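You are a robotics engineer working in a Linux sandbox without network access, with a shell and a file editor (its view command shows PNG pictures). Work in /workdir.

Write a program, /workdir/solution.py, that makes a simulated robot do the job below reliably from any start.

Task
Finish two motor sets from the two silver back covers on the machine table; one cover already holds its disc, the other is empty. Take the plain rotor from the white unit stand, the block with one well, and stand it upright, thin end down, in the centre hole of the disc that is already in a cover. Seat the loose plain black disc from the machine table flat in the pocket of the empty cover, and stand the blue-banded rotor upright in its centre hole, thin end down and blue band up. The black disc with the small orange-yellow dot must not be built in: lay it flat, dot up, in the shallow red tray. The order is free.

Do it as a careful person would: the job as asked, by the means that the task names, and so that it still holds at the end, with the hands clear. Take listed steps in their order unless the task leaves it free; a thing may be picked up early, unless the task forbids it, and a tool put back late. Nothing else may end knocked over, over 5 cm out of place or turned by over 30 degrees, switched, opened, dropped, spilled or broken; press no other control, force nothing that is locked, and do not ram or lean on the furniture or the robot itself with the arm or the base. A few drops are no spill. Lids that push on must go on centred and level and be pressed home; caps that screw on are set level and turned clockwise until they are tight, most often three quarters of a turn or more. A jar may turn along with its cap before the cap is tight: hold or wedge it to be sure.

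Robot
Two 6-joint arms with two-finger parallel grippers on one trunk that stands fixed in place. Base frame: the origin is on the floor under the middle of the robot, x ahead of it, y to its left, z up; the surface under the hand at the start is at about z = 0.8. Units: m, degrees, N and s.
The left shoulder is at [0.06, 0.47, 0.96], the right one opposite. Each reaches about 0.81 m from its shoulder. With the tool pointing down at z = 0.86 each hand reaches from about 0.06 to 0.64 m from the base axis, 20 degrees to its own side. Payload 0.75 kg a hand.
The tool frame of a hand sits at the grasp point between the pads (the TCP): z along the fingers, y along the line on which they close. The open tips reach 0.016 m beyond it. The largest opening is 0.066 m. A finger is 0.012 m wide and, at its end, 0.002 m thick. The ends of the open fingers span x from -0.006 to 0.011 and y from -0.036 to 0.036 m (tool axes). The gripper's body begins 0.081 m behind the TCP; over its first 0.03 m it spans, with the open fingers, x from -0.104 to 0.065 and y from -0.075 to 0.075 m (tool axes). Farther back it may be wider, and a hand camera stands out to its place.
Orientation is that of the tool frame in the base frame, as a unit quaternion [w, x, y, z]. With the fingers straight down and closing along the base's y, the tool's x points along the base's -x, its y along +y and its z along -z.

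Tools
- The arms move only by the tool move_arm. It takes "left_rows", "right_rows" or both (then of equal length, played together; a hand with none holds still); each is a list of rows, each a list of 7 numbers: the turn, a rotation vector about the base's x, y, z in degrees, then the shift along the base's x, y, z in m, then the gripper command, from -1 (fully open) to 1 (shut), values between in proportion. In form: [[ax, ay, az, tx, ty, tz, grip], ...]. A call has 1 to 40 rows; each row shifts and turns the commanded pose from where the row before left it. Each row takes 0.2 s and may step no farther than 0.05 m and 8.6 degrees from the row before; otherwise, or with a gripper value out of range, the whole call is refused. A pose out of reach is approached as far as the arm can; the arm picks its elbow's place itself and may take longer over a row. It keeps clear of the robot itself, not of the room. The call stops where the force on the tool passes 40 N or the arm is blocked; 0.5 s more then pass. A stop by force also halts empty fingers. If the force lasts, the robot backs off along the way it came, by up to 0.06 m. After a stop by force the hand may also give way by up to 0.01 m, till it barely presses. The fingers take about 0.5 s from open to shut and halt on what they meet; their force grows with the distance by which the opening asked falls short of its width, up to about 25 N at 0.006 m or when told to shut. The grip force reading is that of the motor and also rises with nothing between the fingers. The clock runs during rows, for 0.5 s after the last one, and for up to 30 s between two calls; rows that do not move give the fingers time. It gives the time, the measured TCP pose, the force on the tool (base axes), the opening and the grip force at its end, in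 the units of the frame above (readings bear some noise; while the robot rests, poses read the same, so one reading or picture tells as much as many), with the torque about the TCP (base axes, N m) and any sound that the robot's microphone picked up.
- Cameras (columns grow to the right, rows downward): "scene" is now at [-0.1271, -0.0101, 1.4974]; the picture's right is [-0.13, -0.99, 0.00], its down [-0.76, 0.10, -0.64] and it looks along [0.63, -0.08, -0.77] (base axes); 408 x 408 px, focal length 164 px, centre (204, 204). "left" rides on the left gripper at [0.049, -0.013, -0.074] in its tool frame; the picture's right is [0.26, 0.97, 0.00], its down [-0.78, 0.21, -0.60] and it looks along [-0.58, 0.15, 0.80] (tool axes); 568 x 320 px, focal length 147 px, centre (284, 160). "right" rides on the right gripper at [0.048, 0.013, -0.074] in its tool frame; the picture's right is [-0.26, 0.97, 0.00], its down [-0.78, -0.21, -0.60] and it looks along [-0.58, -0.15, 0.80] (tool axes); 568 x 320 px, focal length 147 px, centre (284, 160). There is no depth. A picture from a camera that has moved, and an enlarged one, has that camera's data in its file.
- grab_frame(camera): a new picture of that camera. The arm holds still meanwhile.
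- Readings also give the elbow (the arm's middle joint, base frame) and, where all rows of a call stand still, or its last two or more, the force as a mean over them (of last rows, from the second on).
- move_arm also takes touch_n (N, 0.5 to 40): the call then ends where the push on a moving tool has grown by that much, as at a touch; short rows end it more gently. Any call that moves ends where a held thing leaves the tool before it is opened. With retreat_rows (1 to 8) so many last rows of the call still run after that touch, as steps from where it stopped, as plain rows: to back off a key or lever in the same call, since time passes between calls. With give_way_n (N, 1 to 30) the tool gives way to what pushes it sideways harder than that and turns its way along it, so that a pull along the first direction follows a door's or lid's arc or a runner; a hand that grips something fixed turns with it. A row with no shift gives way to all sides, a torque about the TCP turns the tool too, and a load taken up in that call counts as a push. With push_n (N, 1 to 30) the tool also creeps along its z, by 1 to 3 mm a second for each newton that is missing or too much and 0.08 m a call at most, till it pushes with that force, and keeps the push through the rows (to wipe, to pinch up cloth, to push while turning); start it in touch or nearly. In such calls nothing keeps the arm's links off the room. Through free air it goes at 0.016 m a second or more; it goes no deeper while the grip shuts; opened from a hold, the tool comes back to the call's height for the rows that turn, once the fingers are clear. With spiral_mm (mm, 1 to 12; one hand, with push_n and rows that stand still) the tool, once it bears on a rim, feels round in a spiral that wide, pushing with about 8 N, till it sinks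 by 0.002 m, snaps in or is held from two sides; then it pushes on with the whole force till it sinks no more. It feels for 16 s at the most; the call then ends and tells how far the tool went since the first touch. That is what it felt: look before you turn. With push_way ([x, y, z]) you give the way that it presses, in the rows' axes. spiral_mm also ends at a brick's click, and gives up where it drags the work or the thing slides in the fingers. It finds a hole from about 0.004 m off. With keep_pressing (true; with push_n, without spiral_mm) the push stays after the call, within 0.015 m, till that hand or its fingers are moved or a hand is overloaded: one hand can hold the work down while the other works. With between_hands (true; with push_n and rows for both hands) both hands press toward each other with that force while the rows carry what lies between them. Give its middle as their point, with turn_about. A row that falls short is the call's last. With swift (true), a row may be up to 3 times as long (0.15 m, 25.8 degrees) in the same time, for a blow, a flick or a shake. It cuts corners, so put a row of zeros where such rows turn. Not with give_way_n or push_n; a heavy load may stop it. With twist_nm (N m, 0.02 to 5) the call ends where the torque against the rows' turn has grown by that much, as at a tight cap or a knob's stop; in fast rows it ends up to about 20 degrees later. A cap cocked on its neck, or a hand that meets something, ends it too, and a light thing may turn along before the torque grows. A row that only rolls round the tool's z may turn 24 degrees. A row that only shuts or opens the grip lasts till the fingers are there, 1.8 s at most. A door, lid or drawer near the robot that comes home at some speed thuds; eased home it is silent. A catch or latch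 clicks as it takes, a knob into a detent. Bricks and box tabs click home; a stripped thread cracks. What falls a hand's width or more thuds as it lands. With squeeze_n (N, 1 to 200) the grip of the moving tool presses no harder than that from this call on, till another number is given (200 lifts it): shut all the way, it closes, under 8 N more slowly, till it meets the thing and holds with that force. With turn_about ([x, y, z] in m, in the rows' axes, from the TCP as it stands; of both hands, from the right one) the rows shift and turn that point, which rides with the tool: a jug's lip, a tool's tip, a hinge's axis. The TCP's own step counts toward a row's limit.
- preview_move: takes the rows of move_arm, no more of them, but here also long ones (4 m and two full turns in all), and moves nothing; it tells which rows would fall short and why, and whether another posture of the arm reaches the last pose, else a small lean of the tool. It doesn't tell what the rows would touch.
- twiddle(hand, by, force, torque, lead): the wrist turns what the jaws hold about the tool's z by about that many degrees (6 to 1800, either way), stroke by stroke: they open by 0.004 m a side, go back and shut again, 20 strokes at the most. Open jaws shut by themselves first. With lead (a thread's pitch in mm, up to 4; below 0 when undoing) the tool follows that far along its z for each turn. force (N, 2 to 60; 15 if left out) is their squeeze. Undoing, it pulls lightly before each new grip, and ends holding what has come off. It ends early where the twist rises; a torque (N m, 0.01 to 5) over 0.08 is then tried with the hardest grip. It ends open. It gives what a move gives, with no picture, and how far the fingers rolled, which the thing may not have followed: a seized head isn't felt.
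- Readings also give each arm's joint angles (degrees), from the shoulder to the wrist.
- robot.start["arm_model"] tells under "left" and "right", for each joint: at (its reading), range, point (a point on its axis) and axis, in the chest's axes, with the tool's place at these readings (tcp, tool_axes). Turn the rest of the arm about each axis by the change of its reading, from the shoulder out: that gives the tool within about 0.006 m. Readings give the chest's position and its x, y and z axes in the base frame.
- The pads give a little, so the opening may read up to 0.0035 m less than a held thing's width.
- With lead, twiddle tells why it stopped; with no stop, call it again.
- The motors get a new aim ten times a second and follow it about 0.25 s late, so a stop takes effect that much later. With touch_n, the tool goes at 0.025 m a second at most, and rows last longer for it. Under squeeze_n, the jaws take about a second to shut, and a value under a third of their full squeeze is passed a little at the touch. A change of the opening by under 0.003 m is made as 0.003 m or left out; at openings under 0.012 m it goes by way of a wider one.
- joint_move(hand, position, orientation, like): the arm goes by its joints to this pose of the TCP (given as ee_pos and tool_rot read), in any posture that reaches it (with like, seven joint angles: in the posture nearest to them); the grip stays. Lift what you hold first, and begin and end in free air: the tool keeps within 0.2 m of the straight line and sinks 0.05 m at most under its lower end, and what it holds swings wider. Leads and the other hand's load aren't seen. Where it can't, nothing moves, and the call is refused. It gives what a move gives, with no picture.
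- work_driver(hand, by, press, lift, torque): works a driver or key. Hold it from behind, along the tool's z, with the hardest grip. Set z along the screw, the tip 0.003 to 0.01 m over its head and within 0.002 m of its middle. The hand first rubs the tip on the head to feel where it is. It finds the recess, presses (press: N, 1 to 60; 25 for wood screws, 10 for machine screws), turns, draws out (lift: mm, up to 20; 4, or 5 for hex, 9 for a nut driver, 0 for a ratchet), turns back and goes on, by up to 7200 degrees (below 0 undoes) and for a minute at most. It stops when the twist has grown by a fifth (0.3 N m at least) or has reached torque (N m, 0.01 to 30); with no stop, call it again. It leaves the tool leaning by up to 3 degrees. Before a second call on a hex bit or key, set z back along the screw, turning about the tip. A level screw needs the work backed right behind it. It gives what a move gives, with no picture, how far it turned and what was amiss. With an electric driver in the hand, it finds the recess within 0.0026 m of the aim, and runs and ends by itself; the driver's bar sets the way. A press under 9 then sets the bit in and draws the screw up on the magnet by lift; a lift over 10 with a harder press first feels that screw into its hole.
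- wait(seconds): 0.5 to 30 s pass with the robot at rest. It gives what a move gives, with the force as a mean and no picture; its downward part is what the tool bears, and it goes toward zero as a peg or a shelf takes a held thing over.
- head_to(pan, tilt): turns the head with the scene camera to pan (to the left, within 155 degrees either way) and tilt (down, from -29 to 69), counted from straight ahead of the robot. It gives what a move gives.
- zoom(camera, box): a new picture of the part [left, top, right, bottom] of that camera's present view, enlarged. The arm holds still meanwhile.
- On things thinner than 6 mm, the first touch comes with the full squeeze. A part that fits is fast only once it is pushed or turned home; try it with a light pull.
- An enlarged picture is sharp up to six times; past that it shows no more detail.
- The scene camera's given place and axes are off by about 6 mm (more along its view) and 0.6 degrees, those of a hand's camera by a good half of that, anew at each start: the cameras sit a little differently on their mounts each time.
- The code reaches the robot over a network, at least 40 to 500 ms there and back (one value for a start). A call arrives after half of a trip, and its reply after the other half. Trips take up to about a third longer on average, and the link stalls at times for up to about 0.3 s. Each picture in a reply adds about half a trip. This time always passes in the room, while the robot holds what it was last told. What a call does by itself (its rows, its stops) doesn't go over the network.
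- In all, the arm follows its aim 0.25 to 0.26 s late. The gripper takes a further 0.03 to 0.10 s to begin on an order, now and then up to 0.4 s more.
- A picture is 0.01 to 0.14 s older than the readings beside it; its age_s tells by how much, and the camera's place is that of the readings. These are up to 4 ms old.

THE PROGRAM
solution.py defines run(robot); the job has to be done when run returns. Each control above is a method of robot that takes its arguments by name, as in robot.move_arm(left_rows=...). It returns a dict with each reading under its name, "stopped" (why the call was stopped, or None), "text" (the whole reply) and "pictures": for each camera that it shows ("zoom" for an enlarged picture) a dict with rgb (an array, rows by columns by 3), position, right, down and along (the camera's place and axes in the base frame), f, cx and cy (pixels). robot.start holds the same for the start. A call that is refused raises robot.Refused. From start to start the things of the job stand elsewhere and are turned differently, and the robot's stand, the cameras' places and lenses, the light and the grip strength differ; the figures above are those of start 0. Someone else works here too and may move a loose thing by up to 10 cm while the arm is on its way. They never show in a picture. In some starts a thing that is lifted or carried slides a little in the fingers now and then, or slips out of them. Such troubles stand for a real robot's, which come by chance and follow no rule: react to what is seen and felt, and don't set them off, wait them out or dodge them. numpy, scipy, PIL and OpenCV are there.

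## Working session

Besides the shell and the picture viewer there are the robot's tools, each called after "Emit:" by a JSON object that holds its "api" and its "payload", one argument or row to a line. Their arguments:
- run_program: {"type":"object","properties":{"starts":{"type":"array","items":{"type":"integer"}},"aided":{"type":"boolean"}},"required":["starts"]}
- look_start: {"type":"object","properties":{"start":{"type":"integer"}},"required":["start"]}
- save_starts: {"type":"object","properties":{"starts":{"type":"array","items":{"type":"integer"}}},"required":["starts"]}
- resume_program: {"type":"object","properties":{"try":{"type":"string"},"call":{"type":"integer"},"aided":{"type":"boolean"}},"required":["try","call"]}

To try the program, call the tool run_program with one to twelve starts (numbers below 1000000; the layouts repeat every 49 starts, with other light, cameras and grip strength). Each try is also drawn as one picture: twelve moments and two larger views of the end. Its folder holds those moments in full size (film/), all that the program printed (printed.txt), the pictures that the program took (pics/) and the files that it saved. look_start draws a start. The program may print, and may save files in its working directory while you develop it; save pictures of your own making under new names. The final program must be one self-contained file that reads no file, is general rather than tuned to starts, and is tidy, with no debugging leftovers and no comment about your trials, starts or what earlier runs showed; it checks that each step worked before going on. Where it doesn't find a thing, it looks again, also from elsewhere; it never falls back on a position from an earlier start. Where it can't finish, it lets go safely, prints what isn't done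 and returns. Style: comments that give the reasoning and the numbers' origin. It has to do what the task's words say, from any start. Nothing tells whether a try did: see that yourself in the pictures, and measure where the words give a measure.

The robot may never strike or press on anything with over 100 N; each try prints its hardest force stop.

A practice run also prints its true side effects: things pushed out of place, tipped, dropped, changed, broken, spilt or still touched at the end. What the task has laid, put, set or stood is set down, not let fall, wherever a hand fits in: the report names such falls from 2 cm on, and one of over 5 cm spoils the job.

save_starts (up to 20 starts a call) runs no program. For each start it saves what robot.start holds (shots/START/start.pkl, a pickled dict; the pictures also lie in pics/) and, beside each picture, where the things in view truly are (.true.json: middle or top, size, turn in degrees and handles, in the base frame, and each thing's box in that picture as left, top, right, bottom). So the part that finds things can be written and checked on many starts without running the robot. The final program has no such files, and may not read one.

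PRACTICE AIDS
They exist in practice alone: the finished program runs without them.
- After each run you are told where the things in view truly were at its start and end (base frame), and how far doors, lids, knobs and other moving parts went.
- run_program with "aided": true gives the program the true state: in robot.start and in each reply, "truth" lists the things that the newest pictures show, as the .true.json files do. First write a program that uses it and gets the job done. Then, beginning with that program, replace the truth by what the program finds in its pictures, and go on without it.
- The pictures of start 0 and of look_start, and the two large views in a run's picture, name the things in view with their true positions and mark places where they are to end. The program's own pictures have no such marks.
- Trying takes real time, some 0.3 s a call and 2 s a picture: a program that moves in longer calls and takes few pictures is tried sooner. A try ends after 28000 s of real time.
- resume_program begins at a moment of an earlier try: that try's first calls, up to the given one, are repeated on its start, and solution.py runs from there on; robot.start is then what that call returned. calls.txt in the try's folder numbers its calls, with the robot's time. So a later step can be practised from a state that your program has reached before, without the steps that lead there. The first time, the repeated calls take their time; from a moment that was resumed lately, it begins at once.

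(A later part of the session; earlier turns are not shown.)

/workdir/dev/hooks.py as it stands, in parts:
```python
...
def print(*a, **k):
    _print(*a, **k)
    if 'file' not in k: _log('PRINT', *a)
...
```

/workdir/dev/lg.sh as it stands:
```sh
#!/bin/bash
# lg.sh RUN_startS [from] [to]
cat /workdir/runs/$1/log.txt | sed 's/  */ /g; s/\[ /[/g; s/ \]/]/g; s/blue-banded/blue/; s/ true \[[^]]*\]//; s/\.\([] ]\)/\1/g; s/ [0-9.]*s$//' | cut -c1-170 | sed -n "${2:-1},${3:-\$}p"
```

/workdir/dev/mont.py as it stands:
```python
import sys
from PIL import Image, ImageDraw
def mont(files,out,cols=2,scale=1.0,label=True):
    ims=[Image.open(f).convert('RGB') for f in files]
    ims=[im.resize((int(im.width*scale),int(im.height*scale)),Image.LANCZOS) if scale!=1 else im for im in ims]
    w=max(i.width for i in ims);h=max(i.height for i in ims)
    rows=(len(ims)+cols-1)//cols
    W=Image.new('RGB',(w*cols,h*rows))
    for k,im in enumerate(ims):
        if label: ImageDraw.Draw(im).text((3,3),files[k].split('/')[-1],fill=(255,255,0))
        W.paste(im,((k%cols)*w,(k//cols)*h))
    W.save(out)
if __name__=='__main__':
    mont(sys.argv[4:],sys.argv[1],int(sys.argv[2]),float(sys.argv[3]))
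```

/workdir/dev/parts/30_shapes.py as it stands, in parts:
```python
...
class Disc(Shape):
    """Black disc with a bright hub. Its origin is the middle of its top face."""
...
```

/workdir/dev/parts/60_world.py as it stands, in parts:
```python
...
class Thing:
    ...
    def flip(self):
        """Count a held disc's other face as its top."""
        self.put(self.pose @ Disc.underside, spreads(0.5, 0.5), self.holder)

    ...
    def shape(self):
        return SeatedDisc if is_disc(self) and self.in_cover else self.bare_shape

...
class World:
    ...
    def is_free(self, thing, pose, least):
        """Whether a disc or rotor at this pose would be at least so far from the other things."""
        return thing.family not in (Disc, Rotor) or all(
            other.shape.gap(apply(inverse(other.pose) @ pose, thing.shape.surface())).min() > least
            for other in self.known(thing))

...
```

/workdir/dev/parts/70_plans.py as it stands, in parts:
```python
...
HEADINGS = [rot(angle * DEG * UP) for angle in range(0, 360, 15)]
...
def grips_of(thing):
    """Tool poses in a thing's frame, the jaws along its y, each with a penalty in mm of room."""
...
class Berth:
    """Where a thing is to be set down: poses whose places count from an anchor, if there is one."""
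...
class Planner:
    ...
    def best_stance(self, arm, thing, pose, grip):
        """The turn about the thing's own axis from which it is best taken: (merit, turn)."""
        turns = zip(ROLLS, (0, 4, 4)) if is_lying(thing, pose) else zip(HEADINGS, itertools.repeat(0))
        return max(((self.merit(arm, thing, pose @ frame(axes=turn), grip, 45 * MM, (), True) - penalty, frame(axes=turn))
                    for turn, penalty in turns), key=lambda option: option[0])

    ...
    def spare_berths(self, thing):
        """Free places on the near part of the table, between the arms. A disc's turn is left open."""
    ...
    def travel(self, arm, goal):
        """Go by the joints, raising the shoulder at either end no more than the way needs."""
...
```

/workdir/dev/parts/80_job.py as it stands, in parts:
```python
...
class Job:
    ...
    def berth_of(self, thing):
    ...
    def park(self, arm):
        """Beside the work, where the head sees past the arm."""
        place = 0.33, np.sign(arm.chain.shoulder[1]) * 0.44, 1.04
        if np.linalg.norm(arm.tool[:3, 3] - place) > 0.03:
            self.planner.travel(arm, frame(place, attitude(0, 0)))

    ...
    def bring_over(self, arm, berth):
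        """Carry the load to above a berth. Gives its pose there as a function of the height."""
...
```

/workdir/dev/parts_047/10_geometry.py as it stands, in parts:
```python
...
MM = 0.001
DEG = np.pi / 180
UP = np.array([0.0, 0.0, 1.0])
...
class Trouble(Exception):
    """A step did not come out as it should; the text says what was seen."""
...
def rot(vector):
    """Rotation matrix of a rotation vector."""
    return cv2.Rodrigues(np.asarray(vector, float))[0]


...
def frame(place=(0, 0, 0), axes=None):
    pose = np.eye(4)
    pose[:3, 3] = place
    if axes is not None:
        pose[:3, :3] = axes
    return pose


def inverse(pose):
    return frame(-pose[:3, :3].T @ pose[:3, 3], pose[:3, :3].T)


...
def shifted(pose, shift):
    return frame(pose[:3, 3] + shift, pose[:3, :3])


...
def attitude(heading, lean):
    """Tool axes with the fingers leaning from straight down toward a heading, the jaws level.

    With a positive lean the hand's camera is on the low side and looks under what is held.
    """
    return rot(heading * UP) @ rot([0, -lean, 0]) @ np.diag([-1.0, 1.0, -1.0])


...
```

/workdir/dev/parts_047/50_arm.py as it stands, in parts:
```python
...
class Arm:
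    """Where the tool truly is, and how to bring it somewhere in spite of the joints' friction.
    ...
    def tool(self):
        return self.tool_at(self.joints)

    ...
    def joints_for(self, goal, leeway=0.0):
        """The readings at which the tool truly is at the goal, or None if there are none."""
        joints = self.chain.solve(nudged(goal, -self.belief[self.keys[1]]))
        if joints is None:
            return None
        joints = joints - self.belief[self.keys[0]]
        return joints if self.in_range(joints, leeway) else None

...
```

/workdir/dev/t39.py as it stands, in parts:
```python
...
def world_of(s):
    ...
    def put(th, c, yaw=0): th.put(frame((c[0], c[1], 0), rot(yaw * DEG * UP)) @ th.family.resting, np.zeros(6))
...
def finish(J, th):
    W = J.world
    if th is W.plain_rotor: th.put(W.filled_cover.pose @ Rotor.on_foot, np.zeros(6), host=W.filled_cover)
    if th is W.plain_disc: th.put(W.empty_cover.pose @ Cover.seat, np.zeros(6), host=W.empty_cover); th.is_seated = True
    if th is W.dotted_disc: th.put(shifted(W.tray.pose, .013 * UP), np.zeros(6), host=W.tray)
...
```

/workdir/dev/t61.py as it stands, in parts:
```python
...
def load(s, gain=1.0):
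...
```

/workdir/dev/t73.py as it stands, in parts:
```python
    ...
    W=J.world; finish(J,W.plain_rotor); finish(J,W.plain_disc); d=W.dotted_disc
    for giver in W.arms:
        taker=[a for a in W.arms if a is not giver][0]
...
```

```bash
cd /workdir/dev; ./lg.sh 048_start0 | grep -v " v[0-9]* \|edge miss\|dip miss\|fingers " | awk '$1>85' | cut -c1-170 | head -150
```

```text
 87.3 c30 travel left to [412.3 232 919.6] miss [-0.6 -0.1 0.4 -0 0.6 -0.1] q [16.5 12.5 113 54.3 54.2 -107.9] zero [-0.8 0.2 0.2 0.3 1.3 0.6]
 93.0 c37 line miss [0.1 -1.1 0.6 0 0.3] F [8 -3 -9] over -2.7
 109.0 c49 line miss [-0.8 -0.3 3.1 -0.3 0.1] F [-2 1 -8] over -2.5
 110.6 c50 jaws 54 -> 53.6
 114.3 c51 line miss [-1.6 0.1 0.6 -0.1 -0] F [3 0 -2] over -5.5
 122.7 c54 travel left to [330 440 1040] miss [-0.2 1 -1.1 0.3 0.3 0.1] q [6.7 -16.6 111.4 -0.9 82.6 5.6] zero [-0.4 0.4 -0.2 0.6 2.8 0.8]
 122.7 c54 TAKE plain disc right lean 15
 124.3 c55 jaws 66 -> 66.0
 130.4 c56 travel right to [348.9 -92.8 884.2] miss [-0.7 -0.6 2.3 0.3 0.2 -0.1] q [51.6 20 98.4 3.3 46.8 -10.1] zero [0 0 0 0 0 0]
 135.0 c60 line miss [-1.2 -1.4 -0.1 -0.2 0.1] F [-2 -3 -1] over -4.1
 139.2 c63 line miss [-0.7 -0.3 -0.5 -0 0.2] F [-5 -4 -3] over -4.0
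 146.1 c68 jaws 0 -> 59.2
 146.1 c69 taken; grip error [-1 -0.1 -0.8 0.1 -0.9 -0]
 150.0 c70 line miss [-0.6 1.2 -0.1 0.2 0.2] F [2 3 -1] over -3.5
 150.0 c70 TURN plain disc right
 150.0 c70 relieved q [50.3 23.6 99.2 6.7 41.4 -10.9] over -3.5 limit 10.7
 150.0 c70 PRINT the right arm has no clear way
 150.0 c70 TURN plain disc right
 150.0 c70 relieved q [50.3 23.6 99.2 6.7 41.4 -10.9] over -3.5 limit 10.7
 150.0 c70 PRINT the right arm has no clear way
 150.0 c70 TURN plain disc right
 150.0 c70 relieved q [50.3 23.6 99.2 6.7 41.4 -10.9] over -3.5 limit 10.7
 150.0 c70 PRINT the right arm has no clear way
 150.0 c70 TURN plain disc right
 150.0 c70 relieved q [50.3 23.6 99.2 6.7 41.4 -10.9] over -3.5 limit 10.7
 150.0 c70 PRINT the right arm has no clear way
 150.0 c70 TURN plain disc right
 150.0 c70 relieved q [50.3 23.6 99.2 6.7 41.4 -10.9] over -3.5 limit 10.7
 150.0 c70 PRINT the right arm has no clear way
 150.0 c70 ASIDE plain disc None
 150.0 c70 relieved q [50.3 23.6 99.2 6.7 41.4 -10.9] over -3.5 limit 10.7
 181.4 c71 travel right to [333.6 -42.5 853.4] miss [0.4 -0.2 -0.1 -0.3 -0.1 0] q [55.8 28.5 91 3.6 44.1 -1.8] zero [1.3 -0.2 0.7 -2.7 0.4 -1.7]
 184.5 c74 line miss [0.5 -0.4 0.7 0 -0.1] F [3 4 -2] over -2.8
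 186.9 c75 line miss [0.8 2 4.7 0.7 -0.4] F [-4 -7 0] over -2.8
 188.6 c76 jaws 66 -> 66.0
 192.2 c77 line miss [-0.1 0.3 -0.9 0.1 0.1] F [4 7 0] over -3.7
 198.9 c78 travel right to [330 -440 1040] miss [1.3 1.7 -0.4 -0.2 0.2 0.1] q [5.5 -15.7 110.1 2.5 84.9 8.3] zero [1.3 -0.2 0.7 -2.7 0.5 -1.7]
 198.9 c87 STOCK done [1, 0, 0, 0]
 198.9 c87 TAKE plain disc right lean 5
 206.0 c88 jaws 66 -> 66.0
 212.7 c89 travel right to [336.1 -37.7 883.6] miss [-1.5 -0.6 -0.5 0.4 0 -0.4] q [56.1 32.5 76.5 3.1 64.8 -0.8] zero [1.3 -0.3 0.8 -2.7 0.4 -1.6]
 217.0 c93 line miss [-0.6 -1.2 0.3 -0.3 0.1] F [-2 -2 -2] over -3.0
 219.6 c95 line miss [0 0.1 -0.3 -0 0] F [-5 -8 -4] over -2.9
 228.2 c101 jaws 0 -> 59.2
 228.2 c102 taken; grip error [0.2 -0.1 0.9 0.2 -0.5 -0]
 231.9 c103 line miss [0.7 0.9 0.1 0.1 0] F [0 0 -4] over -2.3
 231.9 c103 TURN plain disc right
 231.9 c103 relieved q [56 35.6 76.8 2.8 62.1 -1.3] over -2.3 limit 10.7
 231.9 c103 PRINT the right arm has no clear way
 231.9 c103 TURN plain disc right
 231.9 c103 relieved q [56 35.6 76.8 2.8 62.1 -1.3] over -2.3 limit 10.7
 231.9 c103 PRINT the right arm has no clear way
 231.9 c103 TURN plain disc right
 231.9 c103 relieved q [56 35.6 76.8 2.8 62.1 -1.3] over -2.3 limit 10.7
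 231.9 c103 PRINT the right arm has no clear way
 231.9 c103 TURN plain disc right
 231.9 c103 relieved q [56 35.6 76.8 2.8 62.1 -1.3] over -2.3 limit 10.7
 231.9 c103 PRINT the right arm has no clear way
 231.9 c103 TURN plain disc right
 231.9 c103 relieved q [56 35.6 76.8 2.8 62.1 -1.3] over -2.3 limit 10.7
 231.9 c103 PRINT the right arm has no clear way
 231.9 c103 ASIDE plain disc None
 231.9 c103 relieved q [56 35.6 76.8 2.8 62.1 -1.3] over -2.3 limit 10.7
 263.5 c104 travel right to [335.3 -39.7 854.4] miss [0.4 -0.3 -0.5 0.1 -0.1 0.2] q [55.9 34.7 78.6 3 60.6 -1.3] zero [1.2 -0.3 0.9 -2.5 0.2 -1.9]
 266.7 c107 line miss [-1.1 0.6 2 0.1 -0.1] F [3 7 -2] over -2.3
 269.2 c108 line miss [1.3 1 4.5 0.3 -0.1] F [-2 -5 0] over -2.2
 270.8 c109 jaws 66 -> 66.0
 274.3 c110 line miss [0.1 0.2 -1.4 -0 0] F [1 2 -2] over -3.1
 281.0 c111 travel right to [330 -440 1040] miss [1.4 -0.5 -1.2 -0.2 0.2 -0.4] q [5.1 -15.6 110.1 2.3 85 8.6] zero [1.2 -0.3 0.9 -2.5 0.3 -1.9]
 281.0 c120 STOCK done [1, 0, 0, 0]
 281.0 c120 TAKE plain disc right lean 15
 288.1 c121 jaws 66 -> 66.0
 294.7 c122 travel right to [335.3 -40.6 884.2] miss [0.2 -0 1.1 0 0.1 0.1] q [55.8 26.5 87.5 3.6 50.2 -1.9] zero [1.2 -0.3 0.9 -2.5 0.2 -1.9]
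 299.0 c126 line miss [0.9 1.4 -0.3 0.1 -0] F [2 4 -2] over -3.5
 303.2 c129 line miss [-1.9 -0.6 1 -0.1 0.1] F [-4 -4 -3] over -3.5
 307.0 c132 jaws 0 -> 59.2
 307.0 c133 taken; grip error [-1.2 -0.1 -1 0.1 -0.8 -0]
 310.8 c134 line miss [-0.4 -0.4 0 -0.1 0.1] F [2 4 -3] over -2.9
 310.8 c134 TURN plain disc right
 310.8 c134 relieved q [55.9 28.7 90.5 3.2 44.9 -1.3] over -2.9 limit 10.7
 310.8 c134 PRINT the right arm has no clear way
 310.8 c134 TURN plain disc right
 310.8 c134 relieved q [55.9 28.7 90.5 3.2 44.9 -1.3] over -2.9 limit 10.7
 310.8 c134 PRINT the right arm has no clear way
 310.8 c134 TURN plain disc right
 310.8 c134 relieved q [55.9 28.7 90.5 3.2 44.9 -1.3] over -2.9 limit 10.7
 310.8 c134 PRINT the right arm has no clear way
 310.8 c134 TURN plain disc right
 310.8 c134 relieved q [55.9 28.7 90.5 3.2 44.9 -1.3] over -2.9 limit 10.7
 310.8 c134 PRINT the right arm has no clear way
 310.8 c134 TURN plain disc right
 310.8 c134 relieved q [55.9 28.7 90.5 3.2 44.9 -1.3] over -2.9 limit 10.7
 310.8 c134 PRINT the right arm has no clear way
 310.8 c134 ASIDE plain disc None
 310.8 c134 relieved q [55.9 28.7 90.5 3.2 44.9 -1.3] over -2.9 limit 10.7
 342.2 c135 travel right to [333.5 -42.7 853.1] miss [0.7 0.7 0.6 0.2 -0.4 -0] q [55.9 28.5 91 3.5 43.8 -1.6] zero [1.2 -0.4 1 -2.5 0.1 -2]
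 345.3 c138 line miss [1.1 0.7 0.2 0.1 0.2] F [7 10 -2] over -2.8
 347.7 c139 line miss [1.1 0.9 4.6 0.2 -0.5] F [-1 -2 -2] over -2.8
 349.3 c140 jaws 66 -> 66.0
 352.7 c141 line miss [-0.5 -1.3 -1.1 0 -0.2] F [5 8 1] over -3.7
 359.3 c142 travel right to [330 -440 1040] miss [1.1 0.2 -0.2 -0.1 0 0.2] q [5.2 -15.8 110 2.4 85.1 8.1] zero [1.2 -0.3 1 -2.5 0.2 -1.9]
 359.3 c151 STOCK done [1, 0, 0, 0]
 359.3 c151 TAKE dotted disc right lean 15
 367.0 c152 jaws 66 -> 66.0
 374.9 c153 travel right to [344.7 65.4 884.3] miss [-1.3 1 6.8 0.2 -0 -0] q [62.3 46.8 50.1 -1.9 67.7 19.1] zero [1.2 -0.4 1 -2.5 0.1 -1.9]
 379.1 c157 line miss [-0.1 -1.5 -6 -0.5 0.2] F [-2 -5 -3] over -1.9
 383.3 c160 line miss [0.4 0.6 0.9 -0 -0.1] F [3 7 -1] over -1.8
 387.1 c163 jaws 0 -> 59.5
 387.1 c164 taken; grip error [-0.7 -0 -1 -0.1 -0.6 0]
 390.9 c165 line miss [-0.2 0.5 0.6 0.1 0.1] F [2 6 -5] over -1.0
 390.9 c165 TURN dotted disc right
 390.9 c165 relieved q [62.3 48.8 53.6 -2.2 62.2 20] over -1.0 limit 10.7
 403.0 c166 travel right to [366.8 -9.1 931.8] miss [0.7 1 2.9 -0.1 -0 0.3] q [36.7 34.3 97.6 102.4 62.8 95.9] zero [1.2 -0.2 0.7 -2.4 0.4 -2.1]
 403.0 c167 TAKE dotted disc left lean 15
 405.1 c168 jaws 66 -> 65.7
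 418.6 c170 line miss [-0.4 1.5 1.3 -0.2 1.1] F [-2 1 -2] over -6.1
 422.2 c171 line miss [-0.1 0.9 0.6 -0.1 0.8] F [0 1 -3] over -6.6
 429.2 c172 travel left to [330 440 1040] miss [1.2 -0.1 0.3 -0.1 0.1 0.1] q [6.8 -16.5 111.1 -0.5 82.6 5.6] zero [-0.6 0.4 -0.2 0.6 2.7 0.7]
 429.2 c172 PRINT the left arm stopped: stopped in row 32 (left hand): the force on the tool passed its limit at 40 N (the readings are from after the stop); the commande
 429.2 c172 TURN dotted disc right
 429.2 c172 relieved q [36.7 34.3 97.6 102.4 62.8 95.9] over -2.7 limit 10.7
 433.8 c173 travel right to [366.9 -9.3 931.9] miss [-0.2 1.1 -5.4 -0.8 0.5 0.5] q [36.8 35.1 97.7 102.4 62.6 95.8] zero [1.2 -0.2 0.7 -2.4 0.4 -2.1]
 433.8 c174 TAKE dotted disc left lean 15
 436.0 c175 jaws 66 -> 65.7
 446.7 c176 travel left to [362.6 85 924.6] miss [16.7 5.5 38.2 -1.7 -10.6 1.1] q [35 18.3 125.2 128.1 55.9 -28.5] zero [-0.6 0.4 -0.2 0.6 2.7 0.7]
 455.2 c182 line miss [-1.4 -0.6 1.6 -0.3 0.3] F [5 -1 -4] over -5.5
 459.0 c183 line miss [-0.9 2.1 -0.5 0 0] F [1 0 -4] over -6.0
 466.8 c184 travel left to [330 440 1040] miss [-0.9 -1.1 -1.2 0 0.2 -0.2] q [7.1 -16.7 111.7 -0.6 82.2 5.5] zero [-0.5 0.4 -0.3 0.6 3 0.8]
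 466.8 c184 PRINT the left arm stopped: stopped in row 7 (left hand): the force on the tool passed its limit at 40 N (the readings are from after the stop); the commanded
 466.8 c184 TURN dotted disc right
 466.8 c184 relieved q [36.8 35.1 97.7 102.4 62.6 95.8] over -2.7 limit 10.7
 472.6 c185 travel right to [365.7 -11.2 929.9] miss [1 -0.2 -1.8 -0.5 -0.2 0.2] q [36.6 35 99.3 103.8 63.3 93.3] zero [1 -0.1 0.4 -2 1 -2.6]
 472.6 c187 TAKE dotted disc left lean 15
 475.5 c188 jaws 66 -> 65.7
 487.1 c189 travel left to [362.1 82.7 928] miss [12.4 4.1 32.4 -1.2 -9.4 0.4] q [35.7 17.6 125.2 126.9 53.4 -27.3] zero [-0.5 0.4 -0.3 0.6 3 0.8]
 502.8 c196 travel left to [330 440 1040] miss [-0.2 2.2 -0.2 -0.5 0.4 0.3] q [5.9 -16.6 111.4 -0 82.5 4.8] zero [-0.4 0.4 -0.4 0.6 3 0.9]
 502.8 c196 PRINT the left arm stopped: stopped in row 8 (left hand): the force on the tool passed its limit at 40 N (the readings are from after the stop); the commanded
 502.8 c196 TURN dotted disc right
 502.8 c196 relieved q [36.6 35 99.3 103.8 63.3 93.3] over -2.8 limit 10.7
 509.0 c197 travel right to [366.6 -11.3 931.8] miss [0.2 -0.4 -6.5 -0.5 0.4 0.1] q [36.5 35.4 99.4 103.9 63.5 93.4] zero [0.9 -0.1 0.4 -1.9 1 -2.6]
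 509.0 c199 TAKE dotted disc left lean 15
 512.0 c200 jaws 66 -> 65.7
 523.8 c201 travel left to [362.3 82.2 924.5] miss [-4.2 -1 5 -0.3 -0.4 -0.6] q [37.1 21 126.1 126.4 54.1 -20.7] zero [-0.4 0.4 -0.4 0.6 3 0.9]
 528.1 c205 line miss [3.7 3.6 -3.4 0.3 0] F [1 2 -3] over -4.5
 534.0 c209 line miss [0 1.6 -2.6 0.1 0] F [1 0 -5] over -4.4
 538.0 c212 jaws 0 -> 59.2
 538.0 c213 taken; grip error [-0.2 0.3 0.2 -1.1 -0.1 0]
 540.2 c214 jaws 66 -> 66.0
 543.8 c215 line miss [-0.7 -0.4 -6.6 -0.5 0.3] F [7 5 -3] over -4.0
 550.3 c216 travel right to [330 -440 1040] miss [0.1 -1.2 -4 0.1 0.4 0.4] q [5 -15.9 111.2 2.1 83.9 8] zero [0.9 -0.1 0.4 -1.9 1 -2.6]
```

View /workdir/runs/048_start0/film.png

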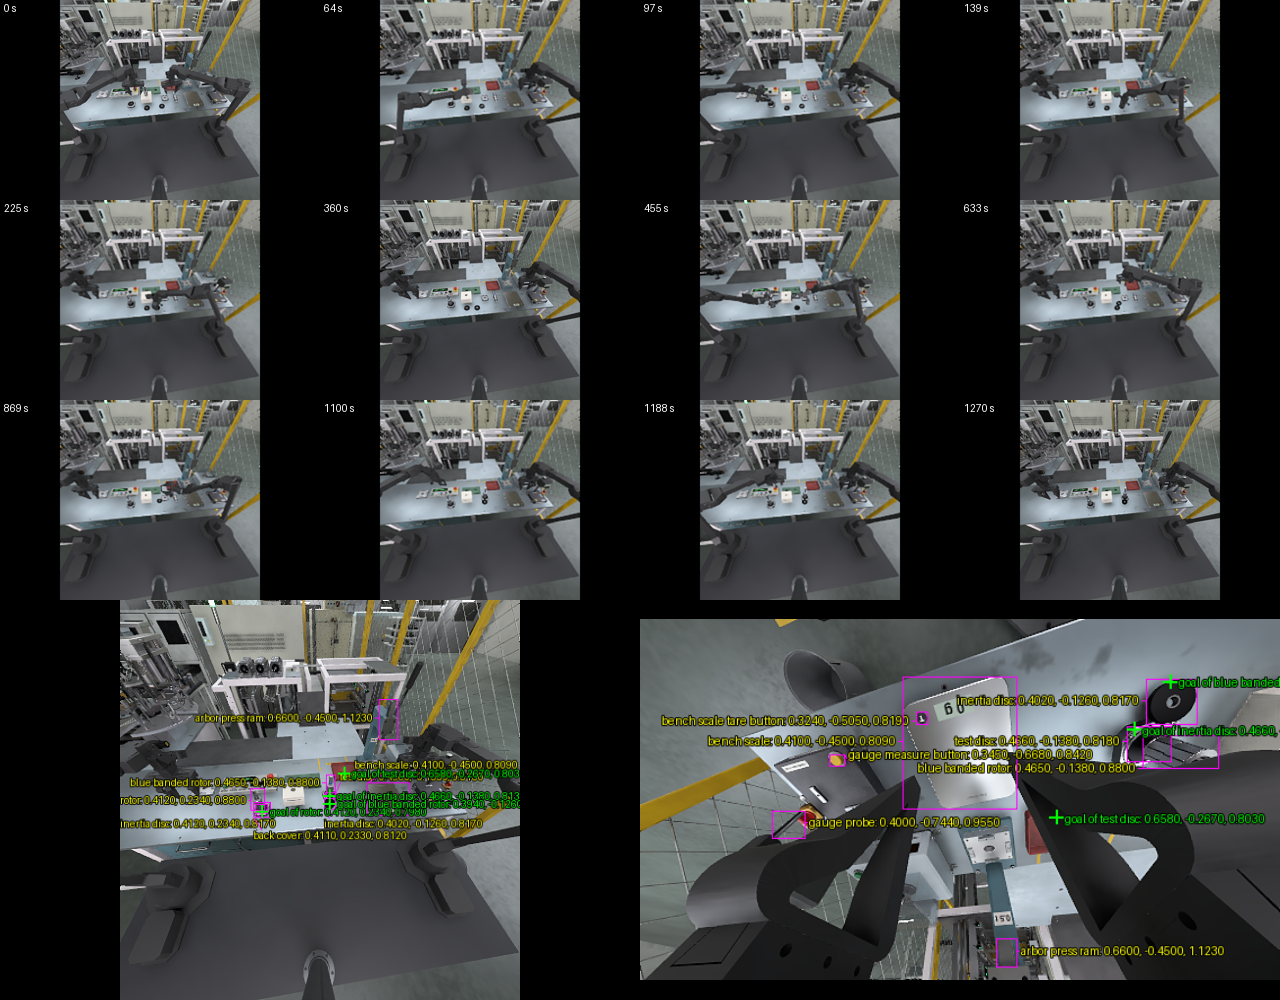

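```bash
cd /workdir/dev; ls ../runs/048_start0/film ../runs/048_start5/film; ./lg.sh 048_start0 | awk '$1>445 && $1<545' | grep " v[0-9]* " | cut -c1-150; python3 - <<'EOF'
import pickle,numpy as np
np.set_printoptions(suppress=True,linewidth=200,precision=1)
for m in pickle.load(open('../runs/048_start0/moves.pkl','rb')):
    if 166<=m['call']<=216: print(m['call'],m['side'],len(m['path']),'want',np.degrees(m['path'][-1]),'got',np.degrees(m['after']),m['F'])
EOF
```

```text
../runs/048_start0/film:
00_0s.png
01_64s.png
02_97s.png
03_139s.png
04_225s.png
05_360s.png
06_455s.png
07_633s.png
08_869s.png
09_1100s.png
10_1188s.png
11_1270s.png

../runs/048_start5/film:
00_0s.png
01_44s.png
02_77s.png
03_104s.png
04_164s.png
05_207s.png
06_269s.png
07_337s.png
08_412s.png
09_499s.png
10_642s.png
11_727s.png
 446.7 c177 v090 left dotted disc HELD ok f505 sup 0.80 n 83 sur 2.2 err [-7.8 2 -4.2] tilt 90.9/90
 446.7 c178 v091 left dotted disc HELD ok f400 sup 0.81 n 84 sur 0.1 err [-7.8 2.2 -4.1] tilt 91.0/90
 446.7 c179 v092 left stand ok f384 sup 0.98 n 94 sur 2.9 err [-5.2 0.1 -0.3] tilt 0.3/0
 446.7 c180 v093 left plain disc ok f869 sup 0.91 n 95 sur 3.2 err [-6.5 0.2 0.1] tilt 0.3/0
 472.6 c186 v094 right dotted disc HELD ok f428 sup 0.89 n 82 sur 2.2 err [-7.7 -1.7 0.2] tilt 90.6/91
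 472.6 c187 v095 right dotted disc HELD ok f257 sup 0.84 n 77 sur 0.1 err [-8 -1.2 -0] tilt 90.5/91
 487.1 c190 v096 left dotted disc HELD ok f557 sup 0.80 n 83 sur 1.8 err [-7.4 2.4 -0.1] tilt 90.6/91
 487.1 c191 v097 left dotted disc HELD ok f406 sup 0.81 n 84 sur 0.2 err [-7.4 2.3 -0.1] tilt 90.7/91
 487.1 c192 v098 left stand ok f403 sup 0.96 n 92 sur 1.3 err [-5.9 -0.6 -0.1] tilt 0.3/0
 487.1 c193 v099 left plain disc ok f881 sup 0.91 n 95 sur 1.6 err [-6.5 0.1 0.1] tilt 0.4/0
 509.0 c198 v100 right dotted disc HELD ok f439 sup 0.90 n 83 sur 1.5 err [-7.8 -1.2 -0.2] tilt 90.4/90
 509.0 c199 v101 right dotted disc HELD ok f257 sup 0.84 n 77 sur 0.1 err [-8 -0.7 -0.2] tilt 90.3/90
 523.8 c202 v102 left dotted disc HELD ok f523 sup 0.76 n 79 sur 0.8 err [-6.9 2.6 -1.1] tilt 90.2/90
 523.8 c203 v103 left plain disc ok f881 sup 0.81 n 84 sur 1.0 err [-6.5 0.1 0.1] tilt 0.5/0
 523.8 c204 v104 left stand ok f389 sup 0.98 n 84 sur 2.4 err [-5.9 -0.7 -0.1] tilt 0.3/0
 528.1 c206 v105 left dotted disc HELD ok f433 sup 0.81 n 84 sur 0.5 err [-6.5 2.3 -0.5] tilt 90.3/90
 534.0 c210 v106 left dotted disc HELD ok f429 sup 0.87 n 87 sur 0.4 err [-6.4 2.5 -0.3] tilt 90.4/90
 538.0 c213 v107 left dotted disc HELD ok f424 sup 0.86 n 80 sur 0.3 err [-6.6 2.4 -1.1] tilt 90.3/90
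166 right 36 want [ 36.8  34.5  98.1 103.1  62.7  95.1] got [ 36.7  34.3  97.6 102.4  62.8  95.9] [-5.2, -4.3, -2.8]
170 left 12 want [ 27.7   6.3 130.8 111.9  60.6 -25.9] got [ 27.3   6.3 130.6 111.   61.2 -24.3] [-2.3, 1.2, -2.5]
171 left 12 want [ 28.1  -2.  128.2 107.8  55.6 -13.7] got [ 27.9  -2.1 128.2 107.4  55.7 -12.6] [-0.5, 0.8, -3.0]
172 left 28 want [  7.  -16.8 111.4  -0.6  82.5   5.6] got [  6.8 -16.5 111.1  -0.5  82.6   5.6] [7.0, 0.6, 4.2]
173 right 2 want [ 36.8  34.3  98.4 103.3  62.7  94.9] got [ 36.8  35.1  97.7 102.4  62.6  95.8] [8.3, 6.0, -6.1]
176 left 33 want [ 36.6  22.1 126.1 127.5  55.7 -21.3] got [ 35.   18.3 125.2 128.1  55.9 -28.5] [6.0, 10.4, 27.7]
182 left 12 want [ 33.7  16.1 130.  129.1  59.2 -35.9] got [ 34.   15.8 130.2 129.4  59.2 -35.6] [4.8, -1.1, -3.8]
183 left 12 want [ 34.9   6.5 129.4 127.7  51.4 -27.9] got [ 34.6   6.3 129.7 127.2  51.7 -27.7] [1.4, 0.2, -3.8]
184 left 33 want [  6.8 -16.7 111.6  -0.5  82.1   5.4] got [  7.1 -16.7 111.7  -0.6  82.2   5.5] [0.0, -0.5, -2.3]
185 right 2 want [ 36.7  34.9  99.6 104.4  63.6  93. ] got [ 36.6  35.   99.3 103.8  63.3  93.3] [-6.2, -2.2, 2.2]
189 left 33 want [ 36.9  21.1 125.9 126.7  53.4 -21. ] got [ 35.7  17.6 125.2 126.9  53.4 -27.3] [1.6, 7.2, 23.5]
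196 left 41 want [  6.7 -16.6 111.5  -0.5  82.1   5.3] got [  5.9 -16.6 111.4  -0.   82.5   4.8] [-5.2, 0.3, -5.4]
197 right 2 want [ 36.6  34.6  99.5 104.1  63.6  93.4] got [ 36.5  35.4  99.4 103.9  63.5  93.4] [1.7, 0.7, -3.6]
201 left 33 want [ 36.8  21.8 125.7 126.7  53.9 -20.8] got [ 37.1  21.  126.1 126.4  54.1 -20.7] [0.9, -5.4, -1.2]
205 left 6 want [ 42.6  25.9 118.1 130.7  50.  -20.1] got [ 42.1  26.  118.3 130.7  49.7 -19.3] [1.0, 1.6, -2.6]
207 left 2 want [ 42.8  25.7 118.2 130.7  49.7 -19.1] got [ 42.8  25.3 118.3 131.2  49.7 -19.6] [3.2, -3.7, -0.2]
208 left 2 want [ 42.9  25.7 118.3 131.2  49.7 -19.8] got [ 42.9  25.8 118.3 131.2  49.7 -19.5] [1.2, -0.1, -1.1]
209 left 4 want [ 44.3  26.8 116.1 132.1  48.3 -19.1] got [ 44.3  26.9 116.5 132.5  48.4 -19.2] [1.0, -0.2, -4.6]
211 left 2 want [ 45.   26.9 116.4 134.6  48.4 -20. ] got [ 44.8  26.9 116.4 134.2  48.5 -19.9] [0.2, -0.5, -1.7]
215 right 12 want [ 30.3  31.  105.4 100.2  67.5  92.5] got [ 30.3  31.7 105.2  99.8  67.5  92.5] [6.9, 5.1, -3.4]
216 right 26 want [  5.  -16.3 111.    2.1  84.1   8.2] got [  5.  -15.9 111.2   2.1  83.9   8. ] [3.1, -0.1, -2.8]
```

```bash
cd /workdir/dev; R=../runs/048_start0; python3 - <<'EOF'
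import cv2
im=cv2.imread('/workdir/runs/048_start0/film/06_455s.png'); print(im.shape)
h,w=im.shape[:2]
cv2.imwrite('/tmp/a.png',cv2.resize(im[int(h*.35):int(h*.62),0:int(w*.7)],None,fx=4,fy=4,interpolation=cv2.INTER_CUBIC))
EOF
python3 mont.py /tmp/m.png 3 1.0 $R/v090.png $R/v092.png $R/v094.png $R/v105.png $R/v106.png $R/v107.png
```

```text
(400, 640, 3)
```

View /tmp/a.png

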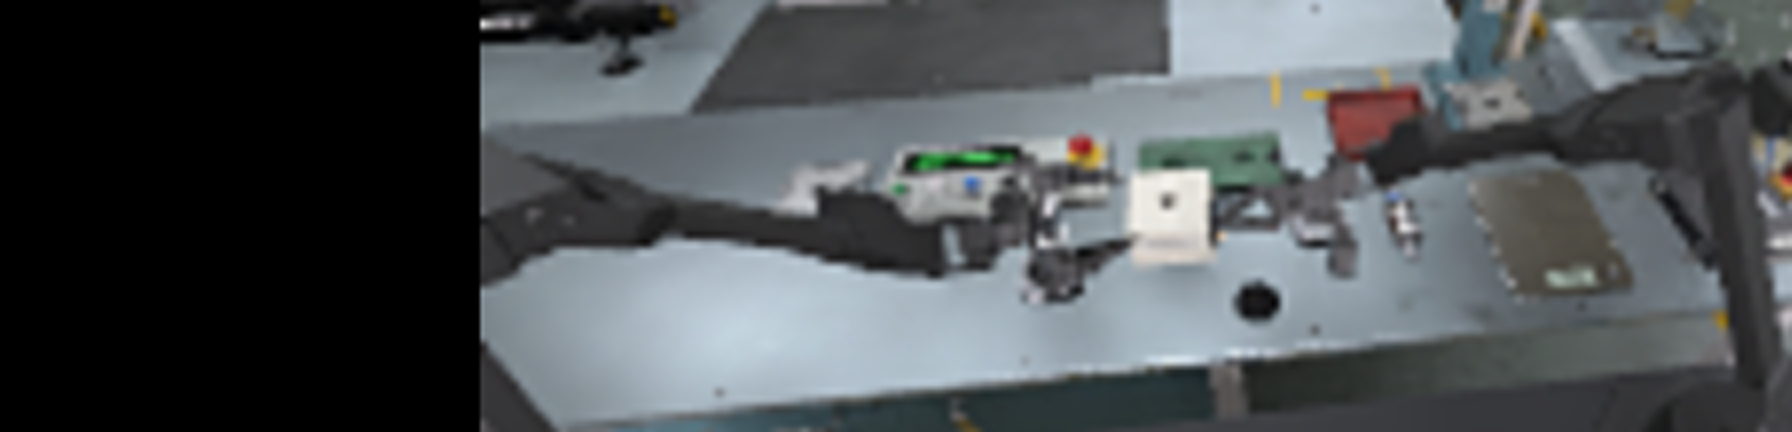

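View /tmp/m.png

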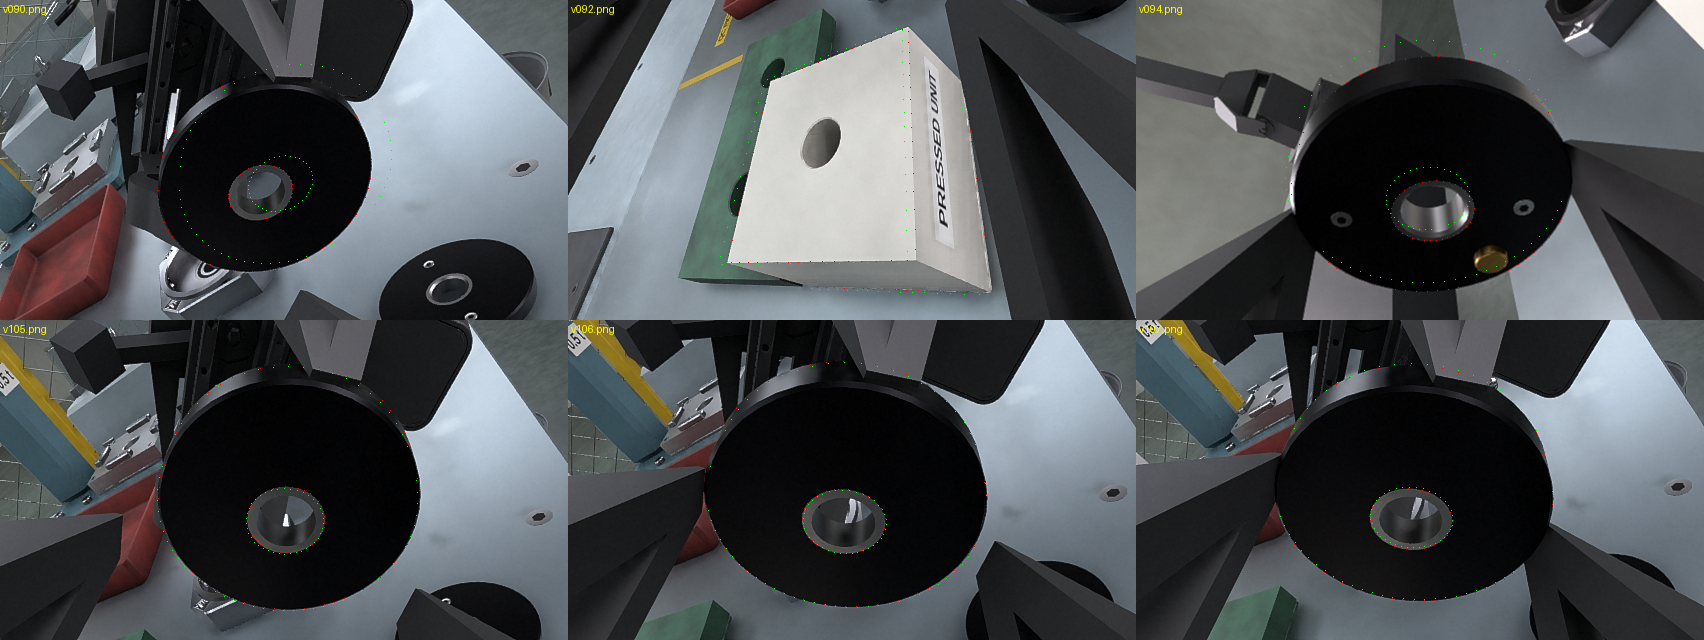

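```bash
cd /workdir/dev; cat > t74.py <<'EOF'
from t39 import *
def fol(self,path,free=True): self.joints=np.array(path[-1]); LOG.append(np.array(path))
Arm.follow=fol; LOG=[]
def meeting(self, giver, taker, place, lean, tip):
    disc, grip = giver.held, grips_of(giver.held)[lean][0]
    on_edge = rot([-np.sign(giver.chain.shoulder[1]) * np.pi / 2, 0, 0])
    options = []
    for turn in HEADINGS:
        pose = frame(place, rot([0,0,tip*DEG*np.sign(giver.chain.shoulder[1])]) @ on_edge @ turn)
        giving = self.merit(giver, disc, pose, inverse(disc.local), 0, (), False)
        for stance in (frame(axes=turn) for turn in HEADINGS[6::12] if giving > -np.inf):
            taking = self.merit(taker, disc, pose @ Disc.underside @ stance, grip, 0, (), True)
            options.append((min(giving, taking), pose, stance))
    merit, pose, stance = max(options, key=lambda option: option[0], default=(-np.inf, None, None))
    if merit == -np.inf: raise Trouble("no meeting")
    return pose, grip, stance, merit
place=tuple(map(float,sys.argv[1:4])); lean=int(sys.argv[4]); tip=float(sys.argv[5])
rng=np.random.default_rng(0); res=collections.Counter(); ms=[]; qs=[]
for s in range(0,40,2):
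    J=world_of(s)
    if not J: continue
    W=J.world; P=J.planner; finish(J,W.plain_rotor); finish(J,W.plain_disc); d=W.dotted_disc; home=d.pose
    for giver in W.arms:
        taker=[a for a in W.arms if a is not giver][0]; sg=np.sign(giver.chain.shoulder[1])
        for a in W.arms: a.held=None; a.opening=0.066; a.joints=a.joints_for(frame((0.33,np.sign(a.chain.shoulder[1])*0.44,1.04),attitude(0,0)))
        for _ in range(50):
            pose=frame((rng.uniform(W.front+.04,.6),sg*rng.uniform(-.08,.3),0))@Disc.resting; k=rng.choice([0,1,1,2,3,4]); grip=grips_of(d)[k][0]
            d.put(pose,np.zeros(6))
            if W.is_free(d,pose,3*MM):
                m,st=P.best_stance(giver,d,pose,grip)
                if m>0: break
        else: continue
        giver.joints=giver.joints_for(shifted(pose@st@grip,0.04*UP)); d.put(giver.tool@inverse(grip),np.zeros(6),giver); giver.held=d; giver.opening=.059
        step='meet'
        try:
            pose,g,st,m=meeting(P,giver,taker,place,lean,tip); ms.append(m)
            step='giver in'; P.travel(giver,pose@grip); d.flip()
            step='taker in'; P.travel(taker,shifted(d.pose,0.065*d.pose[:3,2])@st@g)
            taker.joints=taker.joints_for(d.pose@st@g); qs.append(np.r_[giver.joints,taker.joints]/DEG); d.put(taker.tool@inverse(g),np.zeros(6),taker); taker.held=d; giver.held=None
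            giver.joints=giver.joints_for(shifted(giver.tool,-0.052*giver.tool[:3,2]),10*DEG); giver.opening=.066
            step='giver out'; J.park(giver); q=taker.joints
            step='aside'; J.bring_over(taker,Berth(None,[p for b in P.spare_berths(d) for p in b.poses])); taker.joints=q
            step='tray'
            if taker.side=='right': J.bring_over(taker,J.berth_of(d))
            res['ok']+=1
        except Trouble as t: res[step+': '+str(t)[-14:]]+=1
print(sys.argv[1:],dict(res),'merit',np.percentile(ms,[0,50])); print('   ',np.percentile(qs,[0,100],axis=0).round().tolist())
EOF
export OMP_NUM_THREADS=1; (python3 t74.py .45 0 1.1 1 0; python3 t74.py .45 0 1.1 2 0;  python3 t74.py .5 0 1.1 3 0) & (python3 t74.py .5 0 1.1 1 0; python3 t74.py .55 0 1.1 2 0; python3 t74.py .5 0 1.1 2 0); wait
```

```text
['.45', '0', '1.1', '1', '0'] {'ok': 3, 'tray: isc down there': 1} merit [10.99 11.29]
    [[34.0, 24.0, 76.0, 79.0, 53.0, -27.0, 33.0, 18.0, 78.0, 79.0, 44.0, -37.0], [35.0, 24.0, 88.0, 107.0, 54.0, 87.0, 38.0, 23.0, 96.0, 119.0, 55.0, 87.0]]
['.5', '0', '1.1', '1', '0'] {'ok': 3, 'tray: isc down there': 1} merit [11.29 11.42]
    [[32.0, 27.0, 75.0, 104.0, 44.0, -36.0, 30.0, 30.0, 63.0, 76.0, 54.0, 76.0], [35.0, 32.0, 83.0, 112.0, 56.0, -29.0, 31.0, 32.0, 68.0, 77.0, 59.0, 93.0]]
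['.45', '0', '1.1', '2', '0'] {'ok': 4} merit [10.98 11.48]
    [[35.0, 19.0, 88.0, 107.0, 43.0, -37.0, 35.0, 24.0, 71.0, 63.0, 57.0, 102.0], [38.0, 24.0, 95.0, 119.0, 53.0, -27.0, 35.0, 24.0, 71.0, 63.0, 57.0, 102.0]]
['.55', '0', '1.1', '2', '0'] {'ok': 4} merit [10.75 11.42]
    [[29.0, 38.0, 57.0, 99.0, 52.0, -58.0, 31.0, 35.0, 54.0, 60.0, 50.0, 78.0], [31.0, 42.0, 69.0, 115.0, 58.0, -43.0, 31.0, 35.0, 54.0, 60.0, 50.0, 78.0]]
['.5', '0', '1.1', '2', '0'] {'ok': 4} merit [11.31 11.5 ]
    [[32.0, 27.0, 74.0, 102.0, 44.0, -29.0, 31.0, 34.0, 54.0, 60.0, 63.0, 107.0], [35.0, 32.0, 83.0, 112.0, 55.0, -20.0, 32.0, 34.0, 54.0, 60.0, 63.0, 107.0]]
['.5', '0', '1.1', '3', '0'] {'ok': 4} merit [10.82 11.42]
    [[32.0, 28.0, 75.0, 104.0, 48.0, -49.0, 35.0, 30.0, 55.0, 44.0, 57.0, 105.0], [35.0, 32.0, 84.0, 118.0, 56.0, -36.0, 35.0, 30.0, 55.0, 44.0, 57.0, 105.0]]
```

```bash
cd /workdir/dev; sed -i 's/^for s in range(0,40,2):/for s in list(range(40))*2:/' t74.py; export OMP_NUM_THREADS=1; time ((python3 t74.py .45 0 1.1 2 0; python3 t74.py .5 0 1.1 3 0) & (python3 t74.py .5 0 1.1 2 0; python3 t74.py .48 0 1.08 2 0); wait)
```

```text
['.45', '0', '1.1', '2', '0'] {'ok': 20} merit [9.71 9.73]
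    [[35.0, 19.0, 59.0, 47.0, 43.0, -37.0, 35.0, 15.0, 71.0, 63.0, 35.0, -52.0], [38.0, 27.0, 95.0, 119.0, 63.0, 117.0, 42.0, 24.0, 101.0, 136.0, 57.0, 102.0]]
['.5', '0', '1.1', '2', '0'] {'ok': 20} merit [10.05 10.36]
    [[32.0, 27.0, 52.0, 43.0, 44.0, -29.0, 31.0, 22.0, 54.0, 60.0, 35.0, -65.0], [36.0, 35.0, 83.0, 112.0, 63.0, 108.0, 38.0, 34.0, 92.0, 136.0, 63.0, 107.0]]
['.48', '0', '1.08', '2', '0'] {'ok': 20} merit [10.33 10.34]
    [[33.0, 25.0, 52.0, 48.0, 45.0, -37.0, 33.0, 21.0, 65.0, 63.0, 37.0, -51.0], [36.0, 33.0, 90.0, 118.0, 65.0, 116.0, 39.0, 30.0, 97.0, 134.0, 59.0, 101.0]]
['.5', '0', '1.1', '3', '0'] {'ok': 15, 'meet: no meeting': 5} merit [10.03 10.82]
    [[32.0, 25.0, 75.0, 104.0, 42.0, -65.0, 35.0, 30.0, 55.0, 44.0, 57.0, 105.0], [38.0, 32.0, 91.0, 136.0, 56.0, -36.0, 35.0, 30.0, 55.0, 44.0, 57.0, 105.0]]
real	0m40.727s
user	1m14.515s
sys	0m0.260s
```

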